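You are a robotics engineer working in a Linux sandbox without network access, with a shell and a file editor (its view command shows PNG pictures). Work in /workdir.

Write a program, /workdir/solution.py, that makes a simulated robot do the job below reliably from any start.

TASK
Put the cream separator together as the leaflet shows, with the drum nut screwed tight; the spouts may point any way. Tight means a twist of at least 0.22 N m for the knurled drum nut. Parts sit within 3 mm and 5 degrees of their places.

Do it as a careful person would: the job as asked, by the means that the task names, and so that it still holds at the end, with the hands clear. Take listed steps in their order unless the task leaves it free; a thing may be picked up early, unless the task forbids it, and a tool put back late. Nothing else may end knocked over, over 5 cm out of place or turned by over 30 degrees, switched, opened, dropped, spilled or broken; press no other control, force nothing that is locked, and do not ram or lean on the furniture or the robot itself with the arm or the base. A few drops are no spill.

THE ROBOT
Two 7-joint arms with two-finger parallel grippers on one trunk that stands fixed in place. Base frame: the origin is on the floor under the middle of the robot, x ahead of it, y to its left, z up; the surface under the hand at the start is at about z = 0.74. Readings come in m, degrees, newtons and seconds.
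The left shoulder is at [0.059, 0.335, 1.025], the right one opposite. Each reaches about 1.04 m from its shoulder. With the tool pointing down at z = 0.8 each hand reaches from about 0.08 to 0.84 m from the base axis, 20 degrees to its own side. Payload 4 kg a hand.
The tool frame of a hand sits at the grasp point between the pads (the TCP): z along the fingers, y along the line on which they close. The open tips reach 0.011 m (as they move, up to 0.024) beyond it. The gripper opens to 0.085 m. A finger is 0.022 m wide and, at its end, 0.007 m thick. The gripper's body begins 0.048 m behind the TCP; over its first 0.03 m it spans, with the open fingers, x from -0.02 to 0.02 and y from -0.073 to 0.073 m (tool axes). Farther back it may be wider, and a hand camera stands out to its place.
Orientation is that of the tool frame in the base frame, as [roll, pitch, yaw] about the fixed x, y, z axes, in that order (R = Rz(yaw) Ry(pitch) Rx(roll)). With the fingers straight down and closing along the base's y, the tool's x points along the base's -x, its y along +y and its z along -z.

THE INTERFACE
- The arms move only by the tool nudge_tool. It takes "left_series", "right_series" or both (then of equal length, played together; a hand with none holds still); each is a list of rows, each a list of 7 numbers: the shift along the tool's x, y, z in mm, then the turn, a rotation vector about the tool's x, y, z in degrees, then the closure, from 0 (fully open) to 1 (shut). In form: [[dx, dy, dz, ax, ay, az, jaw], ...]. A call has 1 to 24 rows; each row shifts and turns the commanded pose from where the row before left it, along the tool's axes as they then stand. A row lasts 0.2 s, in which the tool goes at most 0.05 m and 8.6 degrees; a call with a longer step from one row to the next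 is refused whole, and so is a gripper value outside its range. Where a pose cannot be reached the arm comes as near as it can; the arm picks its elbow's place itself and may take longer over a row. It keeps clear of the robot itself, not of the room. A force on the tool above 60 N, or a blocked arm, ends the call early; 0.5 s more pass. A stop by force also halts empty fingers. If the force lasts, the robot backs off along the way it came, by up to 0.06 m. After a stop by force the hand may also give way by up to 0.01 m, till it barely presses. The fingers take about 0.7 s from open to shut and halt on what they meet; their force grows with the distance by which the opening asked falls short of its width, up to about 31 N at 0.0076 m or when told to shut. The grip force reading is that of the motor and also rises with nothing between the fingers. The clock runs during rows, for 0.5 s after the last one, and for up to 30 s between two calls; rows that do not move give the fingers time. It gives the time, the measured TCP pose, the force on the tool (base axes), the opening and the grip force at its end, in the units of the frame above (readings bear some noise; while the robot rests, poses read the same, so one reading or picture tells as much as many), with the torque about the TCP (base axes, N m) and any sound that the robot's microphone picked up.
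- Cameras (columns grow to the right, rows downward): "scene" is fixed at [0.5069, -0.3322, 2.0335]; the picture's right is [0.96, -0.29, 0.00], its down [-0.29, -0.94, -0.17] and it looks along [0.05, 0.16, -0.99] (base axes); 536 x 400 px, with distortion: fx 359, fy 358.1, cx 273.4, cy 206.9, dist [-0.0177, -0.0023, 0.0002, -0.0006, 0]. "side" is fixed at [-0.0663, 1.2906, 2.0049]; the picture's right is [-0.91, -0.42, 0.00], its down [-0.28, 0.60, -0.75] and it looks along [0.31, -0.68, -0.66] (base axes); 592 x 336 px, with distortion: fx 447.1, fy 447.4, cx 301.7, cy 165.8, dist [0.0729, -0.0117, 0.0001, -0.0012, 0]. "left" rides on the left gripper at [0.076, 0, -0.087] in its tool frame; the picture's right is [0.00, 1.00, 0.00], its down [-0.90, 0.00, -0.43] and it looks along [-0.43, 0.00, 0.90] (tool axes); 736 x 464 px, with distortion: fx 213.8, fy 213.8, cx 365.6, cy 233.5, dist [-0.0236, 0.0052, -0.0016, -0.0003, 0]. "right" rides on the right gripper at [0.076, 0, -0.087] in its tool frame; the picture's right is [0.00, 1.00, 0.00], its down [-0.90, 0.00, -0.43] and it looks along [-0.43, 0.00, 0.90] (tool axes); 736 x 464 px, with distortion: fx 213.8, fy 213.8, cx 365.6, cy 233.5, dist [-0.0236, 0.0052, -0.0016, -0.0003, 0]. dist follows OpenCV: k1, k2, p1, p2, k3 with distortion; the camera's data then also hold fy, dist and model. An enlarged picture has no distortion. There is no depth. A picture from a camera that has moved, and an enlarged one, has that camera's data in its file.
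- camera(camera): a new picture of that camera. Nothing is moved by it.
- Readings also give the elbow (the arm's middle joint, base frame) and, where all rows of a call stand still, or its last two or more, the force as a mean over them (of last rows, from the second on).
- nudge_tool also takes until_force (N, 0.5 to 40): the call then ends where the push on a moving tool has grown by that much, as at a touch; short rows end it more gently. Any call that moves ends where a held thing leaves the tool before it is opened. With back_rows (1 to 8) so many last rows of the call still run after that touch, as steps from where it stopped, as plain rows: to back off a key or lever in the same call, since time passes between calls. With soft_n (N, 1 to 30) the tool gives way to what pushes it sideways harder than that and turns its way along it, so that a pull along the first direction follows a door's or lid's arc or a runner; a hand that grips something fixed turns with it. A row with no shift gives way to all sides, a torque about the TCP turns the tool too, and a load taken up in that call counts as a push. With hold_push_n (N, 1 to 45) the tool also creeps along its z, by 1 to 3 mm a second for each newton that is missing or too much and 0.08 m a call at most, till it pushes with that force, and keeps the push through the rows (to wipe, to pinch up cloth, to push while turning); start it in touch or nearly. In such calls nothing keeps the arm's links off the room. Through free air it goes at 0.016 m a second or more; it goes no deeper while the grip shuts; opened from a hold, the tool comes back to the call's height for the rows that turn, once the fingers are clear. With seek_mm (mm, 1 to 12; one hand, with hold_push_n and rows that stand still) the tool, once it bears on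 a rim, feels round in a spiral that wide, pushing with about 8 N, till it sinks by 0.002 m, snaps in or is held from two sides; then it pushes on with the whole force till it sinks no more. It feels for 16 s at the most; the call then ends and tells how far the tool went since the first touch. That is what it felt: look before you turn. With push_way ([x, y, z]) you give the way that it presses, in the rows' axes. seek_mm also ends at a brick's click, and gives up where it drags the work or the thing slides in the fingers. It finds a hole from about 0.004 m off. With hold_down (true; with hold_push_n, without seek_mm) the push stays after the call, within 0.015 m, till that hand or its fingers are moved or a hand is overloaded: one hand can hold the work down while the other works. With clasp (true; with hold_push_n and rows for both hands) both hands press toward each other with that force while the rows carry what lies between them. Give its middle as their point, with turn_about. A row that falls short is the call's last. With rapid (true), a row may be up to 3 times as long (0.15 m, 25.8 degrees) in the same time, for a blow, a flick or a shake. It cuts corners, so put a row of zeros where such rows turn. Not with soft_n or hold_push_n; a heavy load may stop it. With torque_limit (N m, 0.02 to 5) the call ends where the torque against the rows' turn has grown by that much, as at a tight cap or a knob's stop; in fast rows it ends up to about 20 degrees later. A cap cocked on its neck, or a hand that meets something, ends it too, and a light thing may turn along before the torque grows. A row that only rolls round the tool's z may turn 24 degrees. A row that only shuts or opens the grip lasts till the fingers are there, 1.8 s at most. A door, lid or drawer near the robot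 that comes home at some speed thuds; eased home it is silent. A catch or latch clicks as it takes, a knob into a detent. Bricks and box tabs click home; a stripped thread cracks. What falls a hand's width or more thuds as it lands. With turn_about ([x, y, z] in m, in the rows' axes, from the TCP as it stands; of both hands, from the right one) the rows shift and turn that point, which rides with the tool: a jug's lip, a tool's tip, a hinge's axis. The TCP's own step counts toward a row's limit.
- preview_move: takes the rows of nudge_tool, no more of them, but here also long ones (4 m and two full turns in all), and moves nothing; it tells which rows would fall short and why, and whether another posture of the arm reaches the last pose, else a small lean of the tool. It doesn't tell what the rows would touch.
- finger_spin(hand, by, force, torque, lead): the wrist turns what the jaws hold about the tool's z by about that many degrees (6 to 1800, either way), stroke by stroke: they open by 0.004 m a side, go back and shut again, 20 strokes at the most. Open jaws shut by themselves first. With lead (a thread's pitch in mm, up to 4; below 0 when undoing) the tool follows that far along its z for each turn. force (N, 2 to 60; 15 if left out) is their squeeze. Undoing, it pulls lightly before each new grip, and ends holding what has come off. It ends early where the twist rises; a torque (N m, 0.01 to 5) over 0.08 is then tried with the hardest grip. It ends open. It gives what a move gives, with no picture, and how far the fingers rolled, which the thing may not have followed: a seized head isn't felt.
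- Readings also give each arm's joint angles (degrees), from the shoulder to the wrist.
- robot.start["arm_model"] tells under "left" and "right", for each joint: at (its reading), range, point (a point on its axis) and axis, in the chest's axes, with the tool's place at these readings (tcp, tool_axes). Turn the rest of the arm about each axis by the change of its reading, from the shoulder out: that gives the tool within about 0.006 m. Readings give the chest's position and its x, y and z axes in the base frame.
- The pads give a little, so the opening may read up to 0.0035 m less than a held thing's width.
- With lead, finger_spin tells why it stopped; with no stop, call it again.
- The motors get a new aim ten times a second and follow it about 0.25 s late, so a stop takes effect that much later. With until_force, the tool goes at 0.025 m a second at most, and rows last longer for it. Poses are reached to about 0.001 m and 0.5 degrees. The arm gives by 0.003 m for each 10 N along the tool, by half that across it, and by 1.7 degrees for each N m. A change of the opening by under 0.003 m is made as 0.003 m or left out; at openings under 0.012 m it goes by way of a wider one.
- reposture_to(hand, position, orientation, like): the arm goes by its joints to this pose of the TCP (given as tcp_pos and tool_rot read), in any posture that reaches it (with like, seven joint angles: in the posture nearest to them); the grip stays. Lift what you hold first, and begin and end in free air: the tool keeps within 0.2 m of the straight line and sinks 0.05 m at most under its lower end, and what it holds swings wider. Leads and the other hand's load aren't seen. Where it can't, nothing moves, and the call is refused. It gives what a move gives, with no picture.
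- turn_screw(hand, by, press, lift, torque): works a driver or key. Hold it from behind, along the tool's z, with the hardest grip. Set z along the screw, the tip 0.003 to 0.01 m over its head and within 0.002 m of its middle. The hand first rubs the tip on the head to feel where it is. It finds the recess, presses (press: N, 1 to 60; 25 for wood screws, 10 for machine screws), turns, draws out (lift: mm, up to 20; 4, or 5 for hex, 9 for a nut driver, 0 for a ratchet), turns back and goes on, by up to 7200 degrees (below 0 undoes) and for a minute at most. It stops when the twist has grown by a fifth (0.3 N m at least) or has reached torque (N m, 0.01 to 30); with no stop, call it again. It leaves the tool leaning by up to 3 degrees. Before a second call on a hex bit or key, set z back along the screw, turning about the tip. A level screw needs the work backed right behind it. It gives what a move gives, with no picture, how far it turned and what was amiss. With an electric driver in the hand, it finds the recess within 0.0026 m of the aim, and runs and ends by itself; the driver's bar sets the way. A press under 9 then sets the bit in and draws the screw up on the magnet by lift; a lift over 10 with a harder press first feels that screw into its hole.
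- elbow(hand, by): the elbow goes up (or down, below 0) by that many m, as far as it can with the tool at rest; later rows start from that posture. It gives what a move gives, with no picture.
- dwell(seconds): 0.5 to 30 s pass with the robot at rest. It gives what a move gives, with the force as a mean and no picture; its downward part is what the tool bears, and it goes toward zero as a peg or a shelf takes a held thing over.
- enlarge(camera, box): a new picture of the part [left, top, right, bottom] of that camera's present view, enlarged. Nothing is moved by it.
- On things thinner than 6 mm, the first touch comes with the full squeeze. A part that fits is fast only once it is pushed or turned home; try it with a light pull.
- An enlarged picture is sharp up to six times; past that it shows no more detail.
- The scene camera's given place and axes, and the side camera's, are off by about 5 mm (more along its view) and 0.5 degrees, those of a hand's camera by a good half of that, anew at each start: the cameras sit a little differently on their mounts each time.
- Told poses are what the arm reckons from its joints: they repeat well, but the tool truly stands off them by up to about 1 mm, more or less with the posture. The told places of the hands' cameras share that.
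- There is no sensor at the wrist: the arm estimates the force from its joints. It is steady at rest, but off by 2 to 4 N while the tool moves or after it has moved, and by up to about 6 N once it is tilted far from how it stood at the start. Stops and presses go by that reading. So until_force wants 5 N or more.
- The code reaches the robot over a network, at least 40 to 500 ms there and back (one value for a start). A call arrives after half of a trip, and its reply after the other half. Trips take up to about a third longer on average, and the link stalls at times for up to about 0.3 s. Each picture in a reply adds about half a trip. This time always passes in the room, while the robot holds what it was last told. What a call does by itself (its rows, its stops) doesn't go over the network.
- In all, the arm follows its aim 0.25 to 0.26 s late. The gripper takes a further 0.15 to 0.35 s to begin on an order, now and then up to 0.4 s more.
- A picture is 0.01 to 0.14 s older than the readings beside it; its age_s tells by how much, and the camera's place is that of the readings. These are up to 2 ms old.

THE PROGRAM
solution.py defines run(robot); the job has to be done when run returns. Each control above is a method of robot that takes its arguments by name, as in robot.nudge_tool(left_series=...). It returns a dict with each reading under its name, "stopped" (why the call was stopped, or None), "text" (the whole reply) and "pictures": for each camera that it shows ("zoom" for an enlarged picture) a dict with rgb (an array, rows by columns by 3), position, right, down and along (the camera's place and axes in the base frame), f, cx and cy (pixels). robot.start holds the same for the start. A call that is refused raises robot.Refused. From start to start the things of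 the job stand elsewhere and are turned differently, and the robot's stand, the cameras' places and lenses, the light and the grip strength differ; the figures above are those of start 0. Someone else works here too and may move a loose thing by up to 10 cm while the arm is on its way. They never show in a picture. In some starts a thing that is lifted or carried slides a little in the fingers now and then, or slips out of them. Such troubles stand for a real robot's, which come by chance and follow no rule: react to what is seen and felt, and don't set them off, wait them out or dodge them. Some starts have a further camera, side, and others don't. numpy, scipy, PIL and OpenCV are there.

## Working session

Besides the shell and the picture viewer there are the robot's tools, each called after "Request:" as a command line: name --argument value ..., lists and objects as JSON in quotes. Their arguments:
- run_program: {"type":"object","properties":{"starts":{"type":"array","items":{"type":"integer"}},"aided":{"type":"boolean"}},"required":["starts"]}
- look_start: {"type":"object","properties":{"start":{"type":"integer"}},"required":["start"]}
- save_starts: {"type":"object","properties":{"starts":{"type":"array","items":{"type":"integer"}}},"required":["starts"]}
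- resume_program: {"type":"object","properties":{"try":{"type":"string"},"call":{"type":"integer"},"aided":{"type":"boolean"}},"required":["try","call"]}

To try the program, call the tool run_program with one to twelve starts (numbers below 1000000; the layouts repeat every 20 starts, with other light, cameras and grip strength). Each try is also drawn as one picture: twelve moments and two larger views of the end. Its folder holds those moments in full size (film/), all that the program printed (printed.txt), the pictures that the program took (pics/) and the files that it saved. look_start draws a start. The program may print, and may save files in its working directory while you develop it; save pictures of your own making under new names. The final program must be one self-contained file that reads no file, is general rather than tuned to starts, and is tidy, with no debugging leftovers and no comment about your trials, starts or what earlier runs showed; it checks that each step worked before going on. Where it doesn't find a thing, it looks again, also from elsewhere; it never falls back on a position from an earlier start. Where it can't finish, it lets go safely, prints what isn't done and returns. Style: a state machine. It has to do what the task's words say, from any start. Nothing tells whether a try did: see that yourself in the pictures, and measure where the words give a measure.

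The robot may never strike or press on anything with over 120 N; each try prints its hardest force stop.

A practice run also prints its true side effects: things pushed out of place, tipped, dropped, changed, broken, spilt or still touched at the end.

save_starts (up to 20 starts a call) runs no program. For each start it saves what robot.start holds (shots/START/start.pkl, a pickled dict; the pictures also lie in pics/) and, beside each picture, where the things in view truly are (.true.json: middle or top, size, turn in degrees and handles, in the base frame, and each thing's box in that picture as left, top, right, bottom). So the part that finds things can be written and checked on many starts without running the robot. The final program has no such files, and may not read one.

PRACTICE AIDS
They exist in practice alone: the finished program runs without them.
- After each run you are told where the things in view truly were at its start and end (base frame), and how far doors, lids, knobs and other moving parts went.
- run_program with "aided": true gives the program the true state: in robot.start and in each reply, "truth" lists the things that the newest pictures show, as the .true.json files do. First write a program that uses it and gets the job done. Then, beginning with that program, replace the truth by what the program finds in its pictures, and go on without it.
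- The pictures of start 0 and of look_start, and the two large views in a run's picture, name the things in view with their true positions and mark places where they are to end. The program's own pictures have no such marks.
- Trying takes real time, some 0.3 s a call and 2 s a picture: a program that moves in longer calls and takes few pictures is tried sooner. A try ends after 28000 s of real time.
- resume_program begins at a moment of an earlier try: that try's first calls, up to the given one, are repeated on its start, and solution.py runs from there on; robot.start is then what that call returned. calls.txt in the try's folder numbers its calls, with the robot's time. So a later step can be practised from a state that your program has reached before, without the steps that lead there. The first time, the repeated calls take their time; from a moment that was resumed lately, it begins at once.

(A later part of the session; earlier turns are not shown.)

```bash
cd /workdir && cat runs/078_start237/printed.txt; cut -c1-170 runs/078_start237/calls.txt | sed -n 1,200p
```

```text
Setback at 138 s: the right arm did not get where it was sent: stopped in row 6 (right hand): the held thing left the tool; the commanded pose is now the measured one.
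Not put together: distributor, cone disc, parting cone, drum hood, drum nut, skim spout, cream spout, float chamber, float, bowl, tap. Last trouble: the right arm did not get where it was sent: stopped in row 6 (right hand): the held thing left the tool; the commanded pose is now the measured one.
1 7.9 s reposture_to
2 16.7 s reposture_to
3 17.8 s nudge_tool
4 18.0 s enlarge
5 20.6 s nudge_tool
6 20.8 s enlarge
7 24.4 s nudge_tool
8 24.7 s enlarge
9 30.4 s nudge_tool
10 32.9 s nudge_tool
11 33.1 s enlarge
12 37.4 s nudge_tool
13 39.5 s nudge_tool
14 39.8 s enlarge
15 42.3 s nudge_tool
16 42.5 s enlarge
17 46.6 s nudge_tool
18 46.8 s enlarge
19 49.6 s nudge_tool
20 49.8 s enlarge
21 53.6 s nudge_tool
22 53.8 s enlarge
23 59.5 s nudge_tool
24 61.6 s nudge_tool
25 61.9 s enlarge
26 96.8 s nudge_tool
27 97.0 s enlarge
28 100.7 s nudge_tool
29 100.9 s enlarge
30 102.6 s nudge_tool
31 104.1 s nudge_tool
32 108.0 s nudge_tool
33 108.3 s enlarge
34 110.6 s nudge_tool
35 110.8 s enlarge
36 113.5 s nudge_tool
37 113.7 s enlarge
38 115.2 s nudge_tool
39 116.5 s nudge_tool
40 117.8 s nudge_tool
41 119.1 s nudge_tool
42 120.4 s nudge_tool
43 122.6 s nudge_tool
44 122.8 s enlarge
45 124.3 s nudge_tool
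46 125.4 s nudge_tool
47 125.6 s enlarge
48 129.2 s nudge_tool
49 129.4 s enlarge
50 132.7 s nudge_tool
51 132.9 s enlarge
52 134.9 s nudge_tool
53 136.4 s nudge_tool
54 138.1 s nudge_tool
55 138.3 s enlarge
56 139.8 s nudge_tool
57 141.4 s nudge_tool
58 144.0 s nudge_tool
59 144.2 s enlarge
60 150.9 s nudge_tool
61 151.2 s enlarge
62 160.7 s nudge_tool
63 167.2 s nudge_tool
64 168.2 s nudge_tool
65 171.5 s nudge_tool
66 172.6 s nudge_tool
67 178.4 s nudge_tool
68 179.3 s nudge_tool
69 183.9 s nudge_tool
70 184.1 s enlarge
71 191.2 s nudge_tool
72 191.4 s enlarge
73 198.5 s nudge_tool
74 201.9 s nudge_tool
75 203.0 s nudge_tool
76 206.1 s nudge_tool
77 206.3 s enlarge
78 215.4 s nudge_tool
79 215.6 s enlarge
80 222.3 s nudge_tool
81 222.5 s enlarge
82 230.8 s nudge_tool
83 236.5 s nudge_tool
84 237.4 s nudge_tool
85 240.7 s nudge_tool
86 241.8 s nudge_tool
87 244.2 s nudge_tool
88 244.4 s enlarge
89 252.0 s nudge_tool
90 252.2 s enlarge
91 258.7 s nudge_tool
92 262.0 s nudge_tool
93 263.3 s nudge_tool
94 265.7 s nudge_tool
95 265.9 s enlarge
96 272.8 s nudge_tool
97 273.0 s enlarge
98 282.9 s nudge_tool
99 284.0 s nudge_tool
100 288.1 s nudge_tool
101 291.4 s nudge_tool
102 292.6 s nudge_tool
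103 295.5 s nudge_tool
104 295.7 s enlarge
105 303.1 s nudge_tool
106 303.3 s enlarge
107 313.6 s nudge_tool
108 314.5 s nudge_tool
109 316.8 s elbow
110 320.1 s nudge_tool
111 321.2 s nudge_tool
112 324.1 s nudge_tool
113 324.3 s enlarge
114 331.7 s nudge_tool
115 331.9 s enlarge
116 340.6 s nudge_tool
117 346.3 s nudge_tool
118 347.2 s nudge_tool
119 350.6 s nudge_tool
120 351.7 s nudge_tool
121 358.1 s nudge_tool
122 359.1 s nudge_tool
123 363.6 s nudge_tool
124 363.8 s enlarge
125 371.5 s nudge_tool
126 371.7 s enlarge
127 378.3 s nudge_tool
128 381.7 s nudge_tool
129 382.8 s nudge_tool
130 385.9 s nudge_tool
131 386.1 s enlarge
132 393.8 s nudge_tool
133 394.1 s enlarge
134 402.5 s nudge_tool
135 408.8 s nudge_tool
136 409.9 s nudge_tool
137 413.4 s nudge_tool
138 415.2 s nudge_tool
139 417.6 s nudge_tool
140 417.9 s enlarge
141 425.4 s nudge_tool
142 425.6 s enlarge
143 432.6 s nudge_tool
144 435.9 s nudge_tool
145 437.0 s nudge_tool
146 439.4 s nudge_tool
147 439.6 s enlarge
148 447.2 s nudge_tool
149 447.5 s enlarge
150 457.9 s nudge_tool
151 459.1 s nudge_tool
152 463.2 s nudge_tool
153 466.6 s nudge_tool
154 467.7 s nudge_tool
155 470.5 s nudge_tool
156 470.8 s enlarge
157 478.0 s nudge_tool
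158 478.2 s enlarge
159 486.5 s nudge_tool
160 489.8 s nudge_tool
161 490.9 s nudge_tool
162 493.8 s nudge_tool
163 494.0 s enlarge
164 502.6 s nudge_tool
165 508.7 s nudge_tool
166 508.9 s enlarge
167 519.7 s nudge_tool
168 526.0 s nudge_tool
169 526.9 s nudge_tool
170 530.3 s nudge_tool
171 532.2 s nudge_tool
172 537.8 s nudge_tool
173 538.7 s nudge_tool
174 543.4 s nudge_tool
175 543.6 s enlarge
176 551.1 s nudge_tool
177 551.3 s enlarge
178 558.0 s nudge_tool
179 561.3 s nudge_tool
180 562.6 s nudge_tool
181 566.7 s nudge_tool
```

View /workdir/dev/o.png

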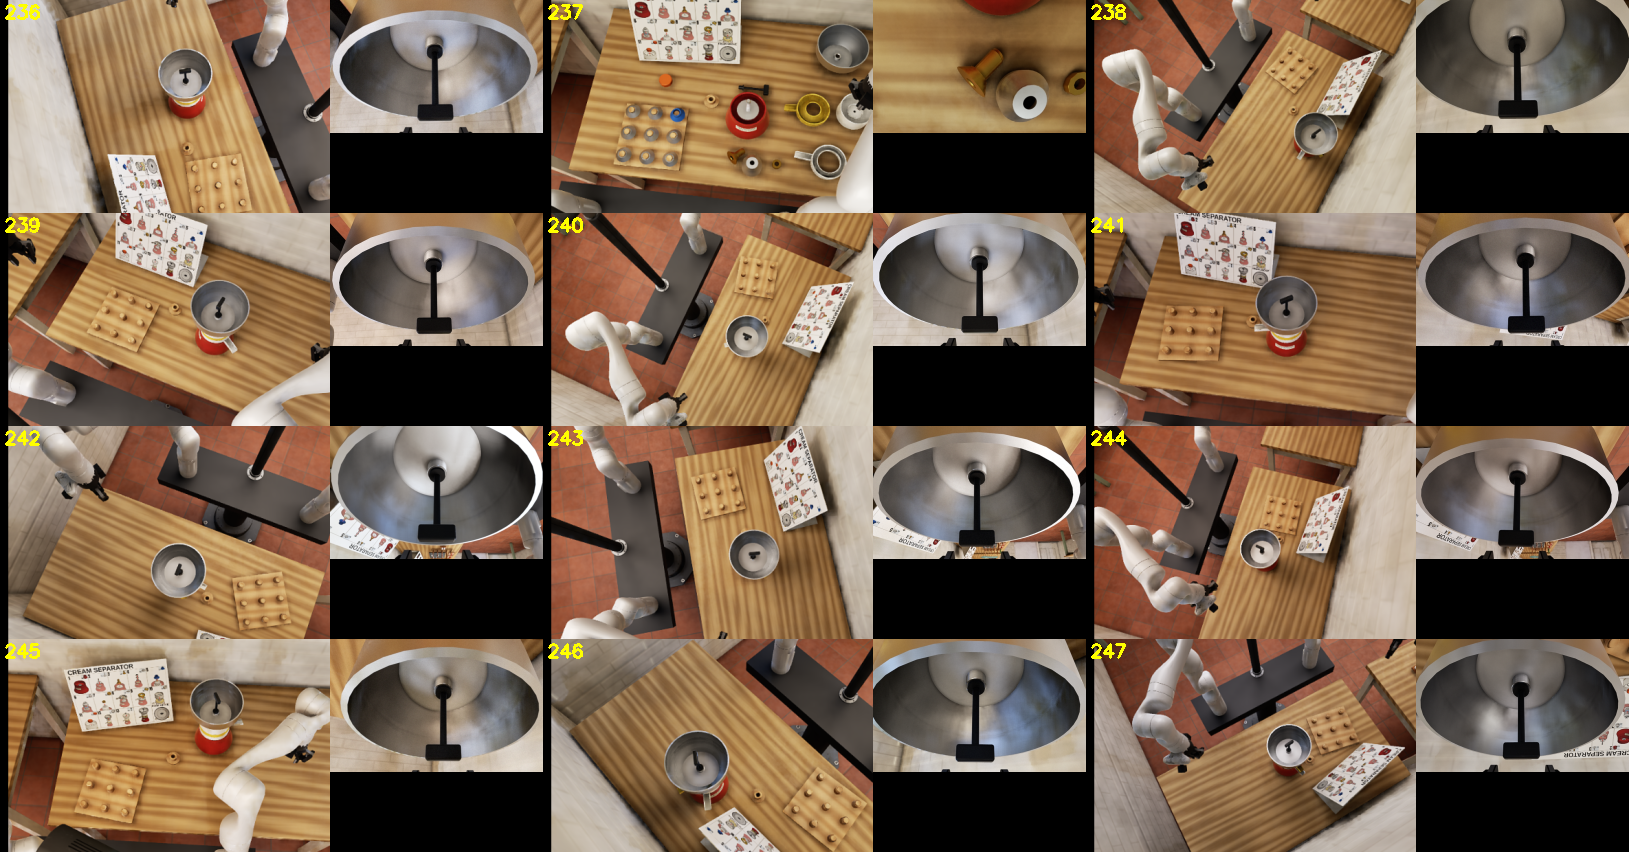

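```bash
cd /workdir && ls runs/078_start237 runs/078_start237/pics runs/078_start237/film; cat dev/zooms.py; wc -l src/*
```

```text
runs/078_start237:
calls.txt
film
film.png
pics
printed.txt
solution.py

runs/078_start237/film:
00_0s.png
01_24s.png
02_50s.png
03_103s.png
04_129s.png
05_161s.png
06_215s.png
07_259s.png
08_332s.png
09_394s.png
10_490s.png
11_567s.png

runs/078_start237/pics:
000_left.json
000_left.png
000_right.json
000_right.png
000_scene.json
000_scene.png
000_side.json
000_side.png
006_zoom.json
006_zoom.png
008_zoom.json
008_zoom.png
011_zoom.json
011_zoom.png
015_zoom.json
015_zoom.png
019_zoom.json
019_zoom.png
021_zoom.json
021_zoom.png
024_zoom.json
024_zoom.png
027_zoom.json
027_zoom.png
029_zoom.json
029_zoom.png
033_zoom.json
033_zoom.png
036_zoom.json
036_zoom.png
038_zoom.json
038_zoom.png
044_zoom.json
044_zoom.png
046_zoom.json
046_zoom.png
048_zoom.json
048_zoom.png
057_zoom.json
057_zoom.png
060_zoom.json
060_zoom.png
063_zoom.json
063_zoom.png
065_zoom.json
065_zoom.png
070_zoom.json
070_zoom.png
075_zoom.json
075_zoom.png
077_zoom.json
077_zoom.png
089_zoom.json
089_zoom.png
091_zoom.json
091_zoom.png
097_zoom.json
097_zoom.png
100_zoom.json
100_zoom.png
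102_zoom.json
102_zoom.png
111_zoom.json
111_zoom.png
113_zoom.json
113_zoom.png
119_zoom.json
119_zoom.png
122_zoom.json
122_zoom.png
130_zoom.json
130_zoom.png
132_zoom.json
132_zoom.png
140_zoom.json
140_zoom.png
143_zoom.json
143_zoom.png
153_zoom.json
153_zoom.png
156_zoom.json
156_zoom.png
161_zoom.json
161_zoom.png
164_zoom.json
164_zoom.png
172_zoom.json
172_zoom.png
174_zoom.json
174_zoom.png
180_zoom.json
180_zoom.png
182_zoom.json
182_zoom.png
190_zoom.json
190_zoom.png
192_zoom.json
192_zoom.png
198_zoom.json
198_zoom.png
201_zoom.json
201_zoom.png
211_zoom.json
211_zoom.png
214_zoom.json
214_zoom.png
import sys,cv2,numpy as np
r=sys.argv[1]; T=[]
for n in sys.argv[2:]:
    b=cv2.resize(cv2.imread(f'/workdir/runs/{r}/pics/{n}_zoom.png'),(330,208),interpolation=cv2.INTER_AREA); cv2.putText(b,n,(4,18),0,0.6,(0,255,255),2); T.append(b)
while len(T)%4: T.append(T[0]*0)
cv2.imwrite('/workdir/dev/o.png',np.vstack([np.hstack(T[i:i+4]) for i in range(0,len(T),4)]))
    85 src/10_geom.py
   215 src/15_shapes.py
   233 src/20_arm.py
   209 src/30_vision.py
   350 src/35_find.py
   468 src/40_plan.py
   872 src/50_job.py
  2432 total
```

```bash
cd /workdir && python3 dev/zooms.py 078_start237 065 070 075 077 089 091 097 100 102 111 113 119 122 130 132 140 143 153 156 161 164 172 174 180 182 190 192 198 201 211 214
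```

```text
(no output)
```

View /workdir/dev/o.png

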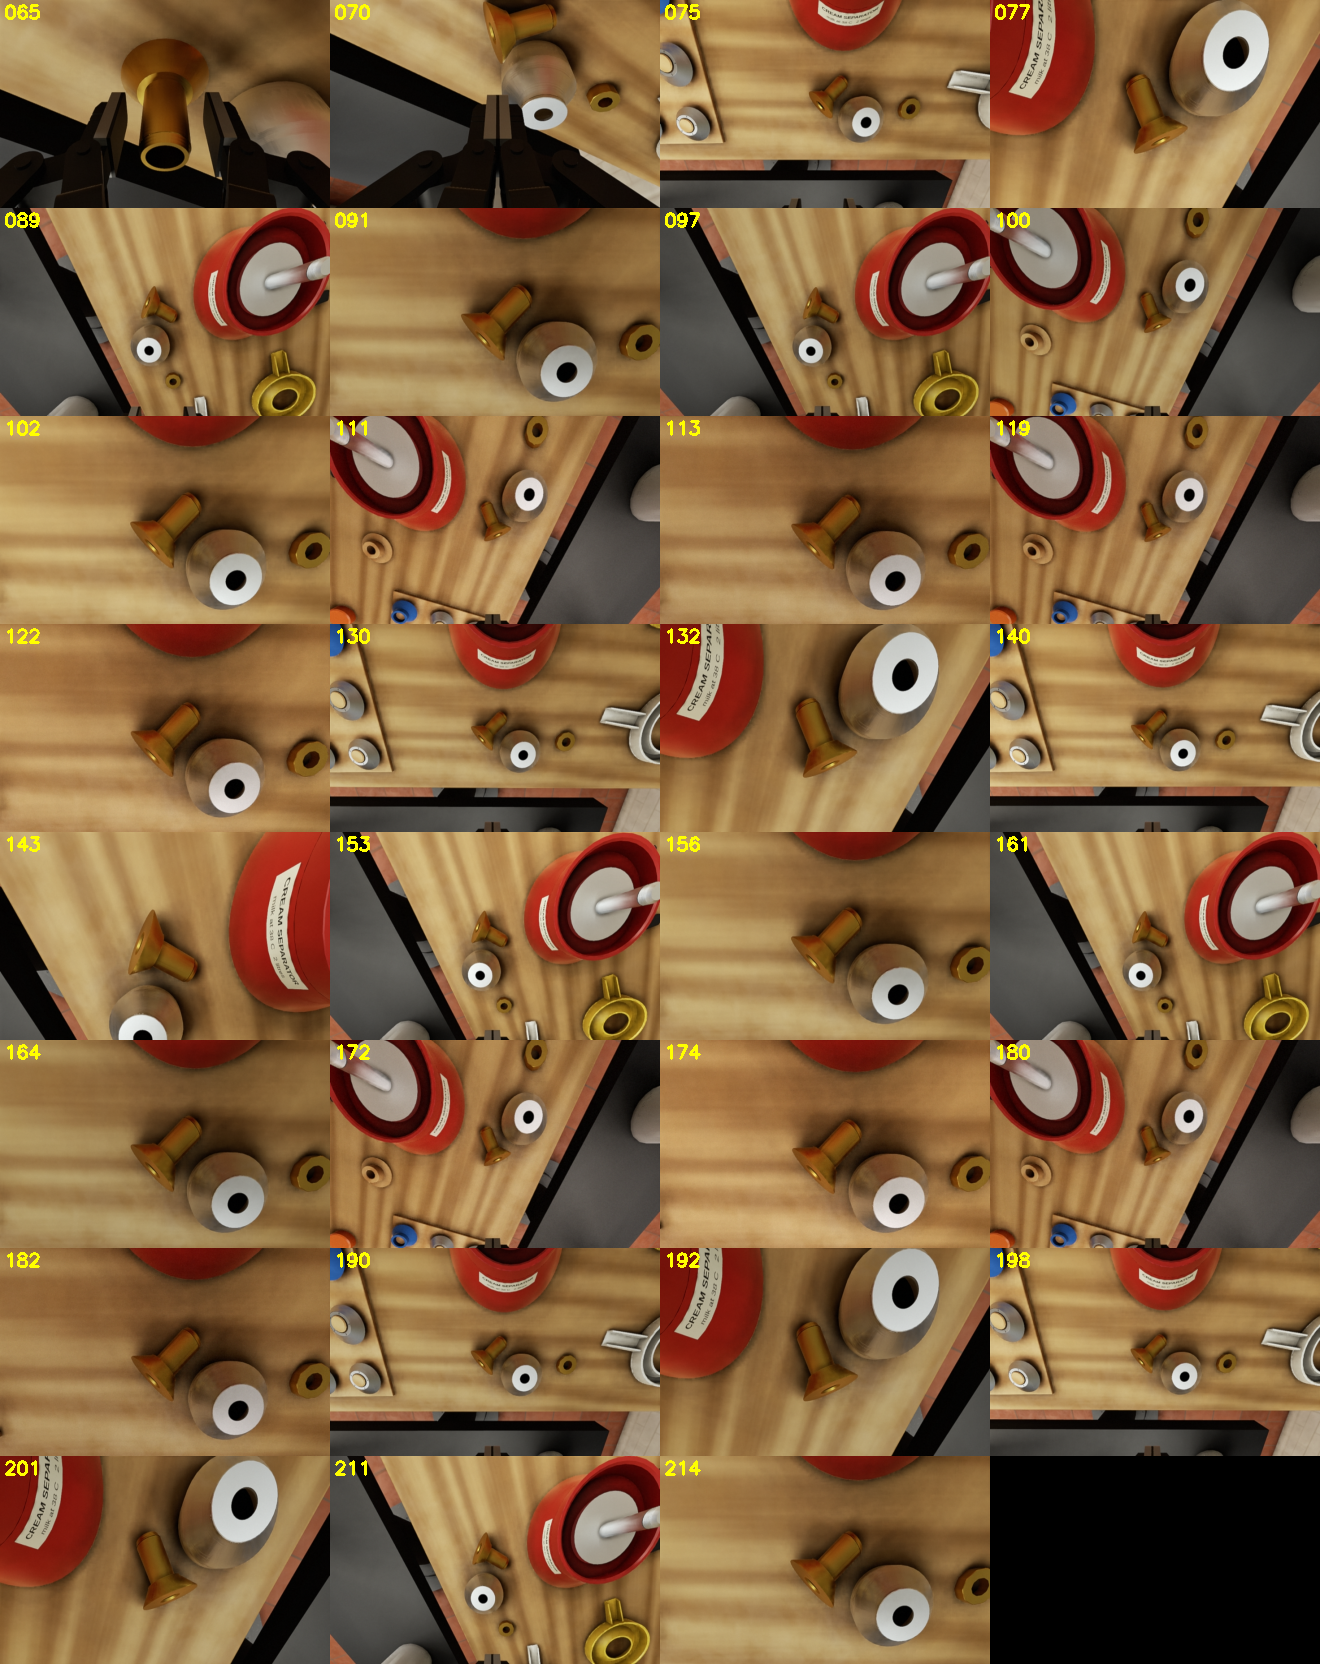

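```bash
cd /workdir && sed -n 1,450p src/50_job.py
```

```text
# ---------------------------------------------------------------- the job

# Camera place, heading and lean of each view of the table.
SURVEY = {
    "left": [(0.5, 0.25, 1.21, 0, 0), (0.62, 0.2, 1.21, 0, 25), (0.5, 0.22, 1.08, -70, 5),
             (0.46, 0.28, 1.08, 60, 5)],
    "right": [(0.5, -0.52, 1.21, 0, 0), (0.62, -0.52, 1.21, 0, 25), (0.62, -0.15, 1.21, 0, 25),
              (0.5, -0.15, 1.21, 0, 0), (0.52, -0.2, 1.12, 75, 5), (0.52, -0.3, 1.12, -60, 5)],
}
PITCH = 2 * MM
TIGHT, TWIST_NOISE = 0.25, 0.1  # N m
PATIENCE = 14


class State(Enum):
    SURVEY = auto()
    CHOOSE = auto()
    TAKE = auto()
    DRAG = auto()
    LIFT = auto()
    CARRY = auto()
    FIT = auto()
    SCREW = auto()
    CHECK = auto()
    RECOVER = auto()
    SEARCH = auto()
    SET_DOWN = auto()
    HAND_OVER = auto()
    LAY = auto()
    FINISH = auto()
    END = auto()


def camera_pose(x, y, z, heading, lean):
    axes = attitude(heading, lean)
    return np.array([x, y, z]) - axes @ CAMERA_PLACE, axes


def surroundings(things, margin=0.008):
    """Points round the visible edges of things, for a picture that takes them all in."""
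    points = np.vstack([thing.to_base(thing.shape.probe) for thing in things])
    return np.vstack([points + offset for offset in margin * level(np.arange(0.0, 360.0, 90.0))])


class Job:
    """The state machine: each state is a method that returns the next state."""

    def __init__(self, robot):
        self.robot, self.readings = robot, dict(robot.start)
        self.arms = [Arm(robot, self.readings, side) for side in HANDS]
        self.stack, self.loose, self.fixed = [], [], []
        self.walls = FIELD[1, 0], FIELD[0, 1]
        self.part = self.move = None
        self.tried, self.dismissed = [], []
        self.lost_at, self.stack_lost = MIDDLE, False
        self.highest, self.setbacks, self.trouble = 0, 0, "too many tries"
        self.twist = 0.0

    def run(self, state=State.SURVEY):
        while state is not State.END:
            try:
                state = getattr(self, state.name.lower())()
            except (Trouble, self.robot.Refused) as trouble:
                self.setbacks, self.trouble, state = self.setbacks + 1, str(trouble), State.RECOVER
                print(f"Setback at {self.readings['t']:.0f} s: {trouble}.")
            if self.setbacks > PATIENCE and state is not State.END:
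                state = State.FINISH

    # ---- what is known of the table

    def things(self, without=()):
        return [t for t in (*self.stack, *self.loose, *self.fixed) if t not in without]

    def terrain(self, without=(), hand=None):
        return Terrain(self.things(without), self.walls, hand)

    def other(self, arm):
        return self.arms[arm is self.arms[0]]

    def near(self, thing, without=()):
        """The things that may hide a part of this one."""
        return [t for t in self.things([thing, *without]) if apart(t, thing) < 0.22 and len(t.shape.circles)]

    def seat(self, shape=None):
        """Where the foot of a part, or of the next, belongs: on the axis of the part that guides it."""
        shape, height = STEPS[ORDER.index(shape) if shape else len(self.stack)]
        guide = self.stack[-1]
        if shape in CONES:
            guide = self.stack[ORDER.index(DISTRIBUTOR)]
        elif shape in (HOOD, NUT):
            guide = self.stack[ORDER.index(DRUM_BASE)]
        elif shape is SKIM_SPOUT:
            guide = self.stack[0]
        elif shape is BOWL:
            guide = self.stack[ORDER.index(CHAMBER)]
        place = np.array([*guide.place[:2], TABLE + height * MM])
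        if shape in (CREAM_SPOUT, CHAMBER, BOWL):
            # The play of these joints is used to keep their offsets from adding up.
            back = (self.stack[0].place - place) * [1, 1, 0]
            place += unit(back) * min(np.linalg.norm(back), 0.8 * MM)
        return place

    def stack_top(self):
        return max(thing.place[2] + thing.shape.height for thing in self.stack)

    def shift_stack(self, shift):
        for thing in self.stack:
            thing.place[:2] += shift[:2]

    def correct_stack(self, seen):
        """Moves the separator toward where it is seen; the less of it shows, the less that is trusted."""
        self.shift_stack(np.clip(seen.count / 50 - 0.8, 0, 1) * (seen.thing.place - self.stack[0].place))

    def missing(self):
        """The shapes of which not all are known."""
        known = [thing.shape for thing in self.things()] + [arm.load.shape for arm in self.arms if arm.load]
        return [shape for shape in dict.fromkeys(ORDER) if known.count(shape) < ORDER.count(shape)]

    def rim(self):
        """The highest wide part of the separator."""
        return max(self.stack, key=lambda thing: (thing.shape.radius > 0.06, thing.place[2]))

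    def forget(self, thing):
        self.lost_at = thing.middle
        self.loose = [other for other in self.loose if other is not thing]

    # ---- moving

    def rest_pose(self, arm):
        """Out of the other arm's way, with the upper arm leaning forward so that it does not flip."""
        return np.array([0.42, 0.52 * arm.outward, 1.11]), attitude(30 * arm.outward, 0)

    def follow_route(self, arm, place, axes, step=0.045):
        """Takes the tool over a pose by a clear way; it ends as low as is clear of everything."""
        other = self.other(arm)
        terrain = self.terrain(hand=posed(other.body(other.load), other.place, other.axes))
        way = (arm, terrain, (arm.place, arm.axes), (place, axes), arm.load)
        waypoints = route(*way) or route(*way, margin=6)
        if waypoints is None:
            raise Trouble(f"the {arm.side} arm has no clear way")
        stopped = arm.move(*waypoints, step=step)
        if not stopped and abs(arm.swivel()) > 35:
            arm.call("elbow", hand=arm.side, by=0.2)
        if not stopped and not arm.is_at(*waypoints[-1], 0.004, 2):
            stopped = arm.move(waypoints[-1], step=step)
        if stopped or not arm.is_at(*waypoints[-1], 0.006, 3):
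            raise Trouble(f"the {arm.side} arm did not get where it was sent: {stopped or 'it fell short'}")

    def parked(self, arm):
        return arm.is_at(*self.rest_pose(arm), 0.05, 30)

    def park(self, arm):
        if not self.parked(arm):
            self.follow_route(arm, *self.rest_pose(arm))
        if arm.flipped:
            arm.repose(*self.rest_pose(arm))

    def travel(self, arm, place, axes, step=0.045):
        """Follows a route, after the other hand has made room."""
        self.park(self.other(arm))
        if arm.flipped:
            self.park(arm)
        self.follow_route(arm, place, axes, step)

    def feel_down(self, arm, place, axes, force=8.0, slow=0.012, way=UP):
        """Lines the tool up over a pose and lowers it there; tells whether a touch ended that."""
        height = (arm.place[2] - place[2]) / way[2]
        lined = (place + max(height - 0.002, 0) * way, axes)
        close = (place + np.clip(height - 0.002, 0, slow) * way, axes)
        poses = [*line((arm.place, arm.axes), lined, 0.003, 1.0), *line(lined, close, 0.02),
                 *line(close, (place, axes), 0.002)]
        return arm.play(arm.rows(poses), until_force=force) is not None

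    def rise(self, arm, height, step=0.02):
        way = UP if arm.load or not self.move else self.move.grip.way(arm.axes)
        stopped = arm.move((arm.place + height * way, arm.axes), step=step)
        if stopped:
            raise Trouble(f"the {arm.side} hand was stopped as it rose: {stopped}")

    # ---- states

    def survey(self):
        """Looks the table over, finds all things, and learns how the hand cameras sit."""
        left, right = self.arms
        right.repose(*self.rest_pose(right))
        left.repose(*camera_pose(*SURVEY["left"][0]))
        plans = []
        for arm in self.arms:
            for pose in SURVEY[arm.side]:
                self.travel(arm, *camera_pose(*pose))
                plans.append(Plan(arm.look()))
            arm.wood = wood_tint([plan for plan in plans if plan.view.arm is arm])
        shapes = [shape for shape in dict.fromkeys([*ORDER, STAND]) if shape is not TAP]
        groups = sort_out([seen for plan in plans for shape in shapes for seen in sight_round_things(
            plan, shape, [PEG_SHELF if shape in CONES else 0.0])])
        for arm in self.arms:
            calibrate(arm, groups)
        groups += sort_out([seen for plan in plans for seen in sight_taps(plan.view)])
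        for group in groups:
            self.enter(group)
        self.fixed += drying_board([thing for thing in self.loose if thing.shape in CONES])
        leaflet = next(filter(None, (sight_leaflet(plan.view) for plan in plans[1:])), None)
        if leaflet:
            self.fixed.append(leaflet)
        cloud = np.vstack([thing.to_base(thing.shape.probe) for thing in self.things()])
        self.walls = (cloud[:, 0].max() + 0.02, cloud[:, 1].min() - 0.05)
        return State.SEARCH if self.missing() else State.CHOOSE

    def enter(self, group):
        """Notes the thing of a group of sightings."""
        seen, shape = group[0], group[0].thing.shape
        thing = seen.thing
        if shape is not TAP:
            start = Thing(shape, [*thing.place[:2], seen.height])
            thing = Sighting(seen.view, [start], [], spread(4, 4)).thing
        if shape in (SKIM_SPOUT, CREAM_SPOUT):
            thing = max((with_nozzle_found(s.view, s.thing) for s in group), key=lambda pair: pair[1])[0]
            thing.place = np.array([*thing.place[:2], seen.height])
        {MOTOR: self.stack, STAND: self.fixed}.get(shape, self.loose).append(thing)

    def choose(self):
        """Picks the next part, and the hand and the grip for it."""
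        if len(self.stack) == len(STEPS):
            return State.FINISH
        if not self.stack:
            return State.SEARCH
        shape = ORDER[len(self.stack)]
        if shape is BOWL and TAP not in self.missing():
            # A tap that the seated bowl would put out of reach is moved beforehand.
            self.part = next(thing for thing in self.loose if thing.shape is TAP)
            self.move = self.best_move(self.part) or self.best_drag(self.part)
            if self.move and self.move.spot:
                return State.DRAG if self.move.grip is FINGERTIPS else State.TAKE
        parts = [thing for thing in self.loose if thing.shape is shape]
        if not parts:
            return State.SEARCH
        for part in sorted(parts, key=lambda part: (bool(self.peg_at(part)), apart(part, self.stack[0]))):
            self.part, self.move = part, self.best_move(part) or self.best_rescue(part) or self.best_drag(part)
            if self.move:
                return State.DRAG if self.move.grip is FINGERTIPS else State.TAKE
        if shape is TAP and self.uncover(self.part):
            return State.TAKE
        self.forget(self.part)
        self.dismissed.append(self.part)
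        raise Trouble(f"no hand can bring the {shape.name} to its place")

    def uncover(self, tap):
        """Plans to take the bowl off again, if that lets a hand get at the tap; tells whether it does."""
        bowl = self.stack.pop()
        self.move = (self.best_move(tap) or self.best_drag(tap)) and self.best_rescue(bowl)
        (self.loose if self.move else self.stack).append(bowl)
        self.part = bowl if self.move else tap
        return bool(self.move)

    def peg_at(self, thing):
        return next((peg for peg in self.fixed if peg.shape is PEG and apart(peg, thing) < 0.012), None)

    def terrain_round(self, part):
        """The terrain for taking a part, in which only its nozzle is in the way."""
        nozzle = [Thing(NOZZLES[part.shape], part.place, part.axes)] if part.shape in NOZZLES else []
        return Terrain([*self.things([part]), *nozzle], self.walls)

    def preferred(self, moves, part):
        """Moves in the order of their costs, to which a change of hands and a grip that has failed add."""
        moves = cheapest(moves)
        for move in moves:
            axes = holding(part, move.load)[1]
            failures = sum(arm is move.arm and np.linalg.norm(turn_vector(axes.T @ failed)) < 12
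                           for arm, failed in self.tried)
            move.cost += 0.4 * self.parked(move.arm) + 1.5 * failures
        return cheapest(moves)

    def best_move(self, part):
        """The least awkward move of a part to its seat for which the arm also finds its way."""
        now = self.terrain_round(part)
        if part.shape is TAP:
            others = [thing for thing in self.things([part]) if thing.shape is not BOWL]
            then, goal = Terrain([*others, Thing(BOWL, self.seat(BOWL))], self.walls), self.seat(TAP)
            moves = list(tap_moves(self.arms, part, goal, (now, then)))
        else:
            then, goal = self.terrain([part]), self.seat()
            moves = [move for arm in self.arms
                     for move in seating_moves(arm, part, goal, (now, then), self.stack_top(), self.loose)]
        for move in self.preferred(moves, part)[:8]:
            load, (place, axes) = move.load, holding(part, move.load)
            end = holding(move.spot, load) if move.spot else (goal - move.put @ load.place, move.put)
            if route(move.arm, now if move.spot else then, (place + 0.012 * UP, axes), end, load):
                return move
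        return None

    def stands(self, part):
        """Where a part can be left upright and then be taken in the usual way."""
        shape, terrain, spots = part.shape, self.terrain([part]), []
        taps = [thing for thing in self.loose if shape is BOWL and thing.shape is TAP]
        for place in sorted(free_places(shape, terrain), key=lambda place: np.linalg.norm(place - MIDDLE)):
            spot = Thing(shape, place)
            if (len(spots) < 8 and all(apart(spot, other) > 0.07 for _, other in spots)
                    and all(apart(spot, tap) > 0.25 for tap in taps)):
                moves = cheapest(move for arm in self.arms for move in seating_moves(
                    arm, spot, self.seat(shape), (terrain, terrain), self.stack_top()))
                if moves or shape is DISC:
                    spots.append((moves[0].cost if moves else 2 * HANDOVER, spot))
        if shape is DISC:
            # A disc can be gripped by its rim only on a peg.
            taken = [self.peg_at(thing) for thing in self.loose if thing is not part]
            spots += [(0.0, Thing(DISC, peg.place + PEG_SHELF * UP))
                      for peg in self.fixed if peg.shape is PEG and peg not in taken]
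        return Stands(spots, terrain)

    def best_ending(self, arm, grip, load, start, stands):
        """The best move that leaves a load standing, or passes it to the other hand for that."""
        moves, taker = [stands.move(arm, grip, load)], self.other(arm)
        if moves[0].cost > HANDOVER:
            moves += handovers(arm, taker, grip, load, stands)
        for move in cheapest(moves)[:8]:
            end = holding(move.spot, load)
            if move.onward:
                place, axes = holding(move.spot, move.onward.load)
                terrain = self.terrain([self.part], posed(arm.body(load), *end))
                ready = place - RETREAT * axes[:, 2], axes
                if not route(taker, terrain, self.rest_pose(taker), ready, None):
                    continue
            if route(arm, stands.terrain, start, end, load):
                return move
        return None

    def best_rescue(self, part):
        """The best way to pick up a part that has to be stood upright, or else laid elsewhere, first."""
        if part.shape is TAP:
            return None
        terrain, stands = self.terrain_round(part), self.stands(part)
        moves = [move for arm in self.arms for move in pick_ups(arm, part, terrain)]
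        moves = self.preferred(moves, part)[:30]
        for move in moves:
            move.cost += min(stands.move(move.arm, move.grip, move.load).cost, HANDOVER)
        for move in cheapest(moves)[:10]:
            place, axes = holding(part, move.load)
            if self.best_ending(move.arm, move.grip, move.load, (place + 0.012 * UP, axes), stands):
                return move
        return next(iter(moves), None)

    def best_drag(self, part):
        """The best way to get a small fallen part out of a corner in which no hand can grip it."""
        if part.lowest > TABLE + 4 * MM or part.shape.radius > 0.03:
            return None
        moves = [move for arm in self.arms for move in drags(arm, part, self.terrain([part]))]
        for move in self.preferred(moves, part)[:8]:
            arm = move.arm
            if route(arm, self.terrain(), (arm.place, arm.axes), holding(part, move.load), None):
                return move
        return None

    def drag(self):
        """Draws the part into the open under the fingertips; there it has to be found anew."""
        arm, part = self.move.arm, self.part
        arm.opening = FINGERTIPS.opening
        place, axes = holding(part, self.move.load)
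        self.travel(arm, place + 0.03 * UP, axes)
        self.tried.append((arm, axes))
        self.forget(part)
        if self.feel_down(arm, place - 0.007 * UP, axes, 6.0, 0.014) and arm.place[2] < place[2] + 0.007:
            pressed = arm.place - 2 * MM * UP
            arm.move((pressed, axes), (pressed + self.move.spot.place - part.place, axes), step=0.005,
                     until_force=22.0)
        self.setbacks += 1
        self.rise(arm, 0.035)
        return State.SEARCH

    def see_part(self, arm, doubt):
        """Measures the part where it rests, to within `doubt` mm."""
        part, view = self.part, arm.look(surroundings([self.part]))
        seen = sight_resting(view, part, self.near(part), doubt)
        if doubt < 3 and seen.shown < 25:
            # From so close it is hidden, and the measurement from higher up stands.
            return
        seen.thing.place[2] = part.place[2]
        if part.shape is not TAP and seen.support < (0.85 if part.tilt > 0.1 else 0.6):
            askew = Sighting(view, [part], self.near(part), doubt * spread(0.8, 0.8, 0.8, 2, 2),
                             part.middle, part.axes)
            seen = askew if askew.support > seen.support + 0.15 * (part.tilt <= 0.1) else seen
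        if seen.support < 0.55 or seen.count * seen.support < 14:
            self.forget(part)
            if part.tilt > 4:
                self.dismissed.append(part)
            raise Trouble(f"the {part.shape.name} is not where it was")
        thing, axis = right_way_round(view, seen.thing, self.near(part)), part.axes[:, 2]
        part.place, part.axes = thing.place, thing.axes
        if part.shape is not TAP and part.axes[:, 2] @ axis < np.cos(np.radians(9)):
            raise Trouble(f"the {part.shape.name} lies otherwise than it seemed to")

    def take(self):
        """Goes to the part, measures it on the way down, and grips it."""
        arm, part, load, grip = self.move.arm, self.part, self.move.load, self.move.grip
        arm.opening = grip.opening
        place, axes = holding(part, load)
        self.travel(arm, place + 0.03 * UP, axes)
        self.see_part(arm, 4)
        self.tried.append((arm, axes))
        for height in (0.0,) if self.move.put is not None else (0.015, 0.0):
            place, axes = holding(part, load)
            way = grip.way(axes)
            if self.feel_down(arm, place + height * way, axes, slow=0.015 if grip.SLANT else 0.0, way=way):
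                raise Trouble(f"the fingers met something on their way to the {part.shape.name}")
            self.see_part(arm, 2)
        place, axes = holding(part, load)
        if abs((place - arm.place) @ axes[:, 1]) > 0.7 * MM or not arm.is_at(place, axes, 1.5 * MM, 2):
            arm.move((place, axes))
        load = part.seen_from(arm.place, arm.axes)
        arm.grip(grip.closed)
        if not grip.fits(arm.width):
            raise Trouble(f"the grip on the {part.shape.name} reads {arm.width:.4f} m")
        arm.load = grip.settled(load)
        self.loose.remove(part)
        return State.LIFT

    def lift(self):
        """Lifts the part off what it rests on, and sends it on its way."""
        move, arm, shape = self.move, self.move.arm, self.part.shape
        threaded = apart(arm.held, self.stack[0]) < 0.01
        if shape is NUT and threaded and arm.held.tilt < 4 and self.gap(arm) < 0.009:
            return State.SCREW
        self.rise(arm, max(0.012, threaded * (GRIPS[shape].entry + 0.012 - self.gap(arm))), step=0.004)
        if not move.grip.fits(arm.width):
            raise Trouble(f"the {shape.name} did not come up with the hand")
        if arm.held.lowest < TABLE + 0.05:
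            self.draw_out(arm)
        if move.put is not None:
            return State.CARRY
        return State.LAY if shape is TAP else State.SET_DOWN

    def draw_out(self, arm):
        """Takes a load the shortest way from under a nozzle or the bowl, if it is there."""
        shifts = (np.arange(0, 0.08, 0.01)[:, None, None] * level(HEADINGS[::6])).reshape(-1, 3)
        terrain = self.terrain()
        over = terrain.lack(arm.held.to_base(arm.load.shape.probe) + shifts[:, None], 6, 0) > 0.045
        free = ~over & (terrain.lack(posed(arm.body(arm.load), arm.place + shifts, arm.axes), 2, 0) < 0)
        if over[0] and free.any():
            arm.move((arm.place + shifts[free.argmax()], arm.axes), step=0.005, until_force=8.0)

    def seated_pose(self, arm, axes):
        """The tool's pose, turned about as `axes`, at which the load stands upright on its seat."""
        axes = swing(axes @ arm.load.axes[:, 2], UP) @ axes
        return self.seat() - axes @ arm.load.place, axes

    def carry(self):
        """Brings the part over the separator."""
        arm = self.move.arm
        place, axes = self.seated_pose(arm, self.move.put)
        if self.part.shape in (CHAMBER, BOWL):
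            # Over their seats these parts hide the separator, so that is measured from beside them.
```

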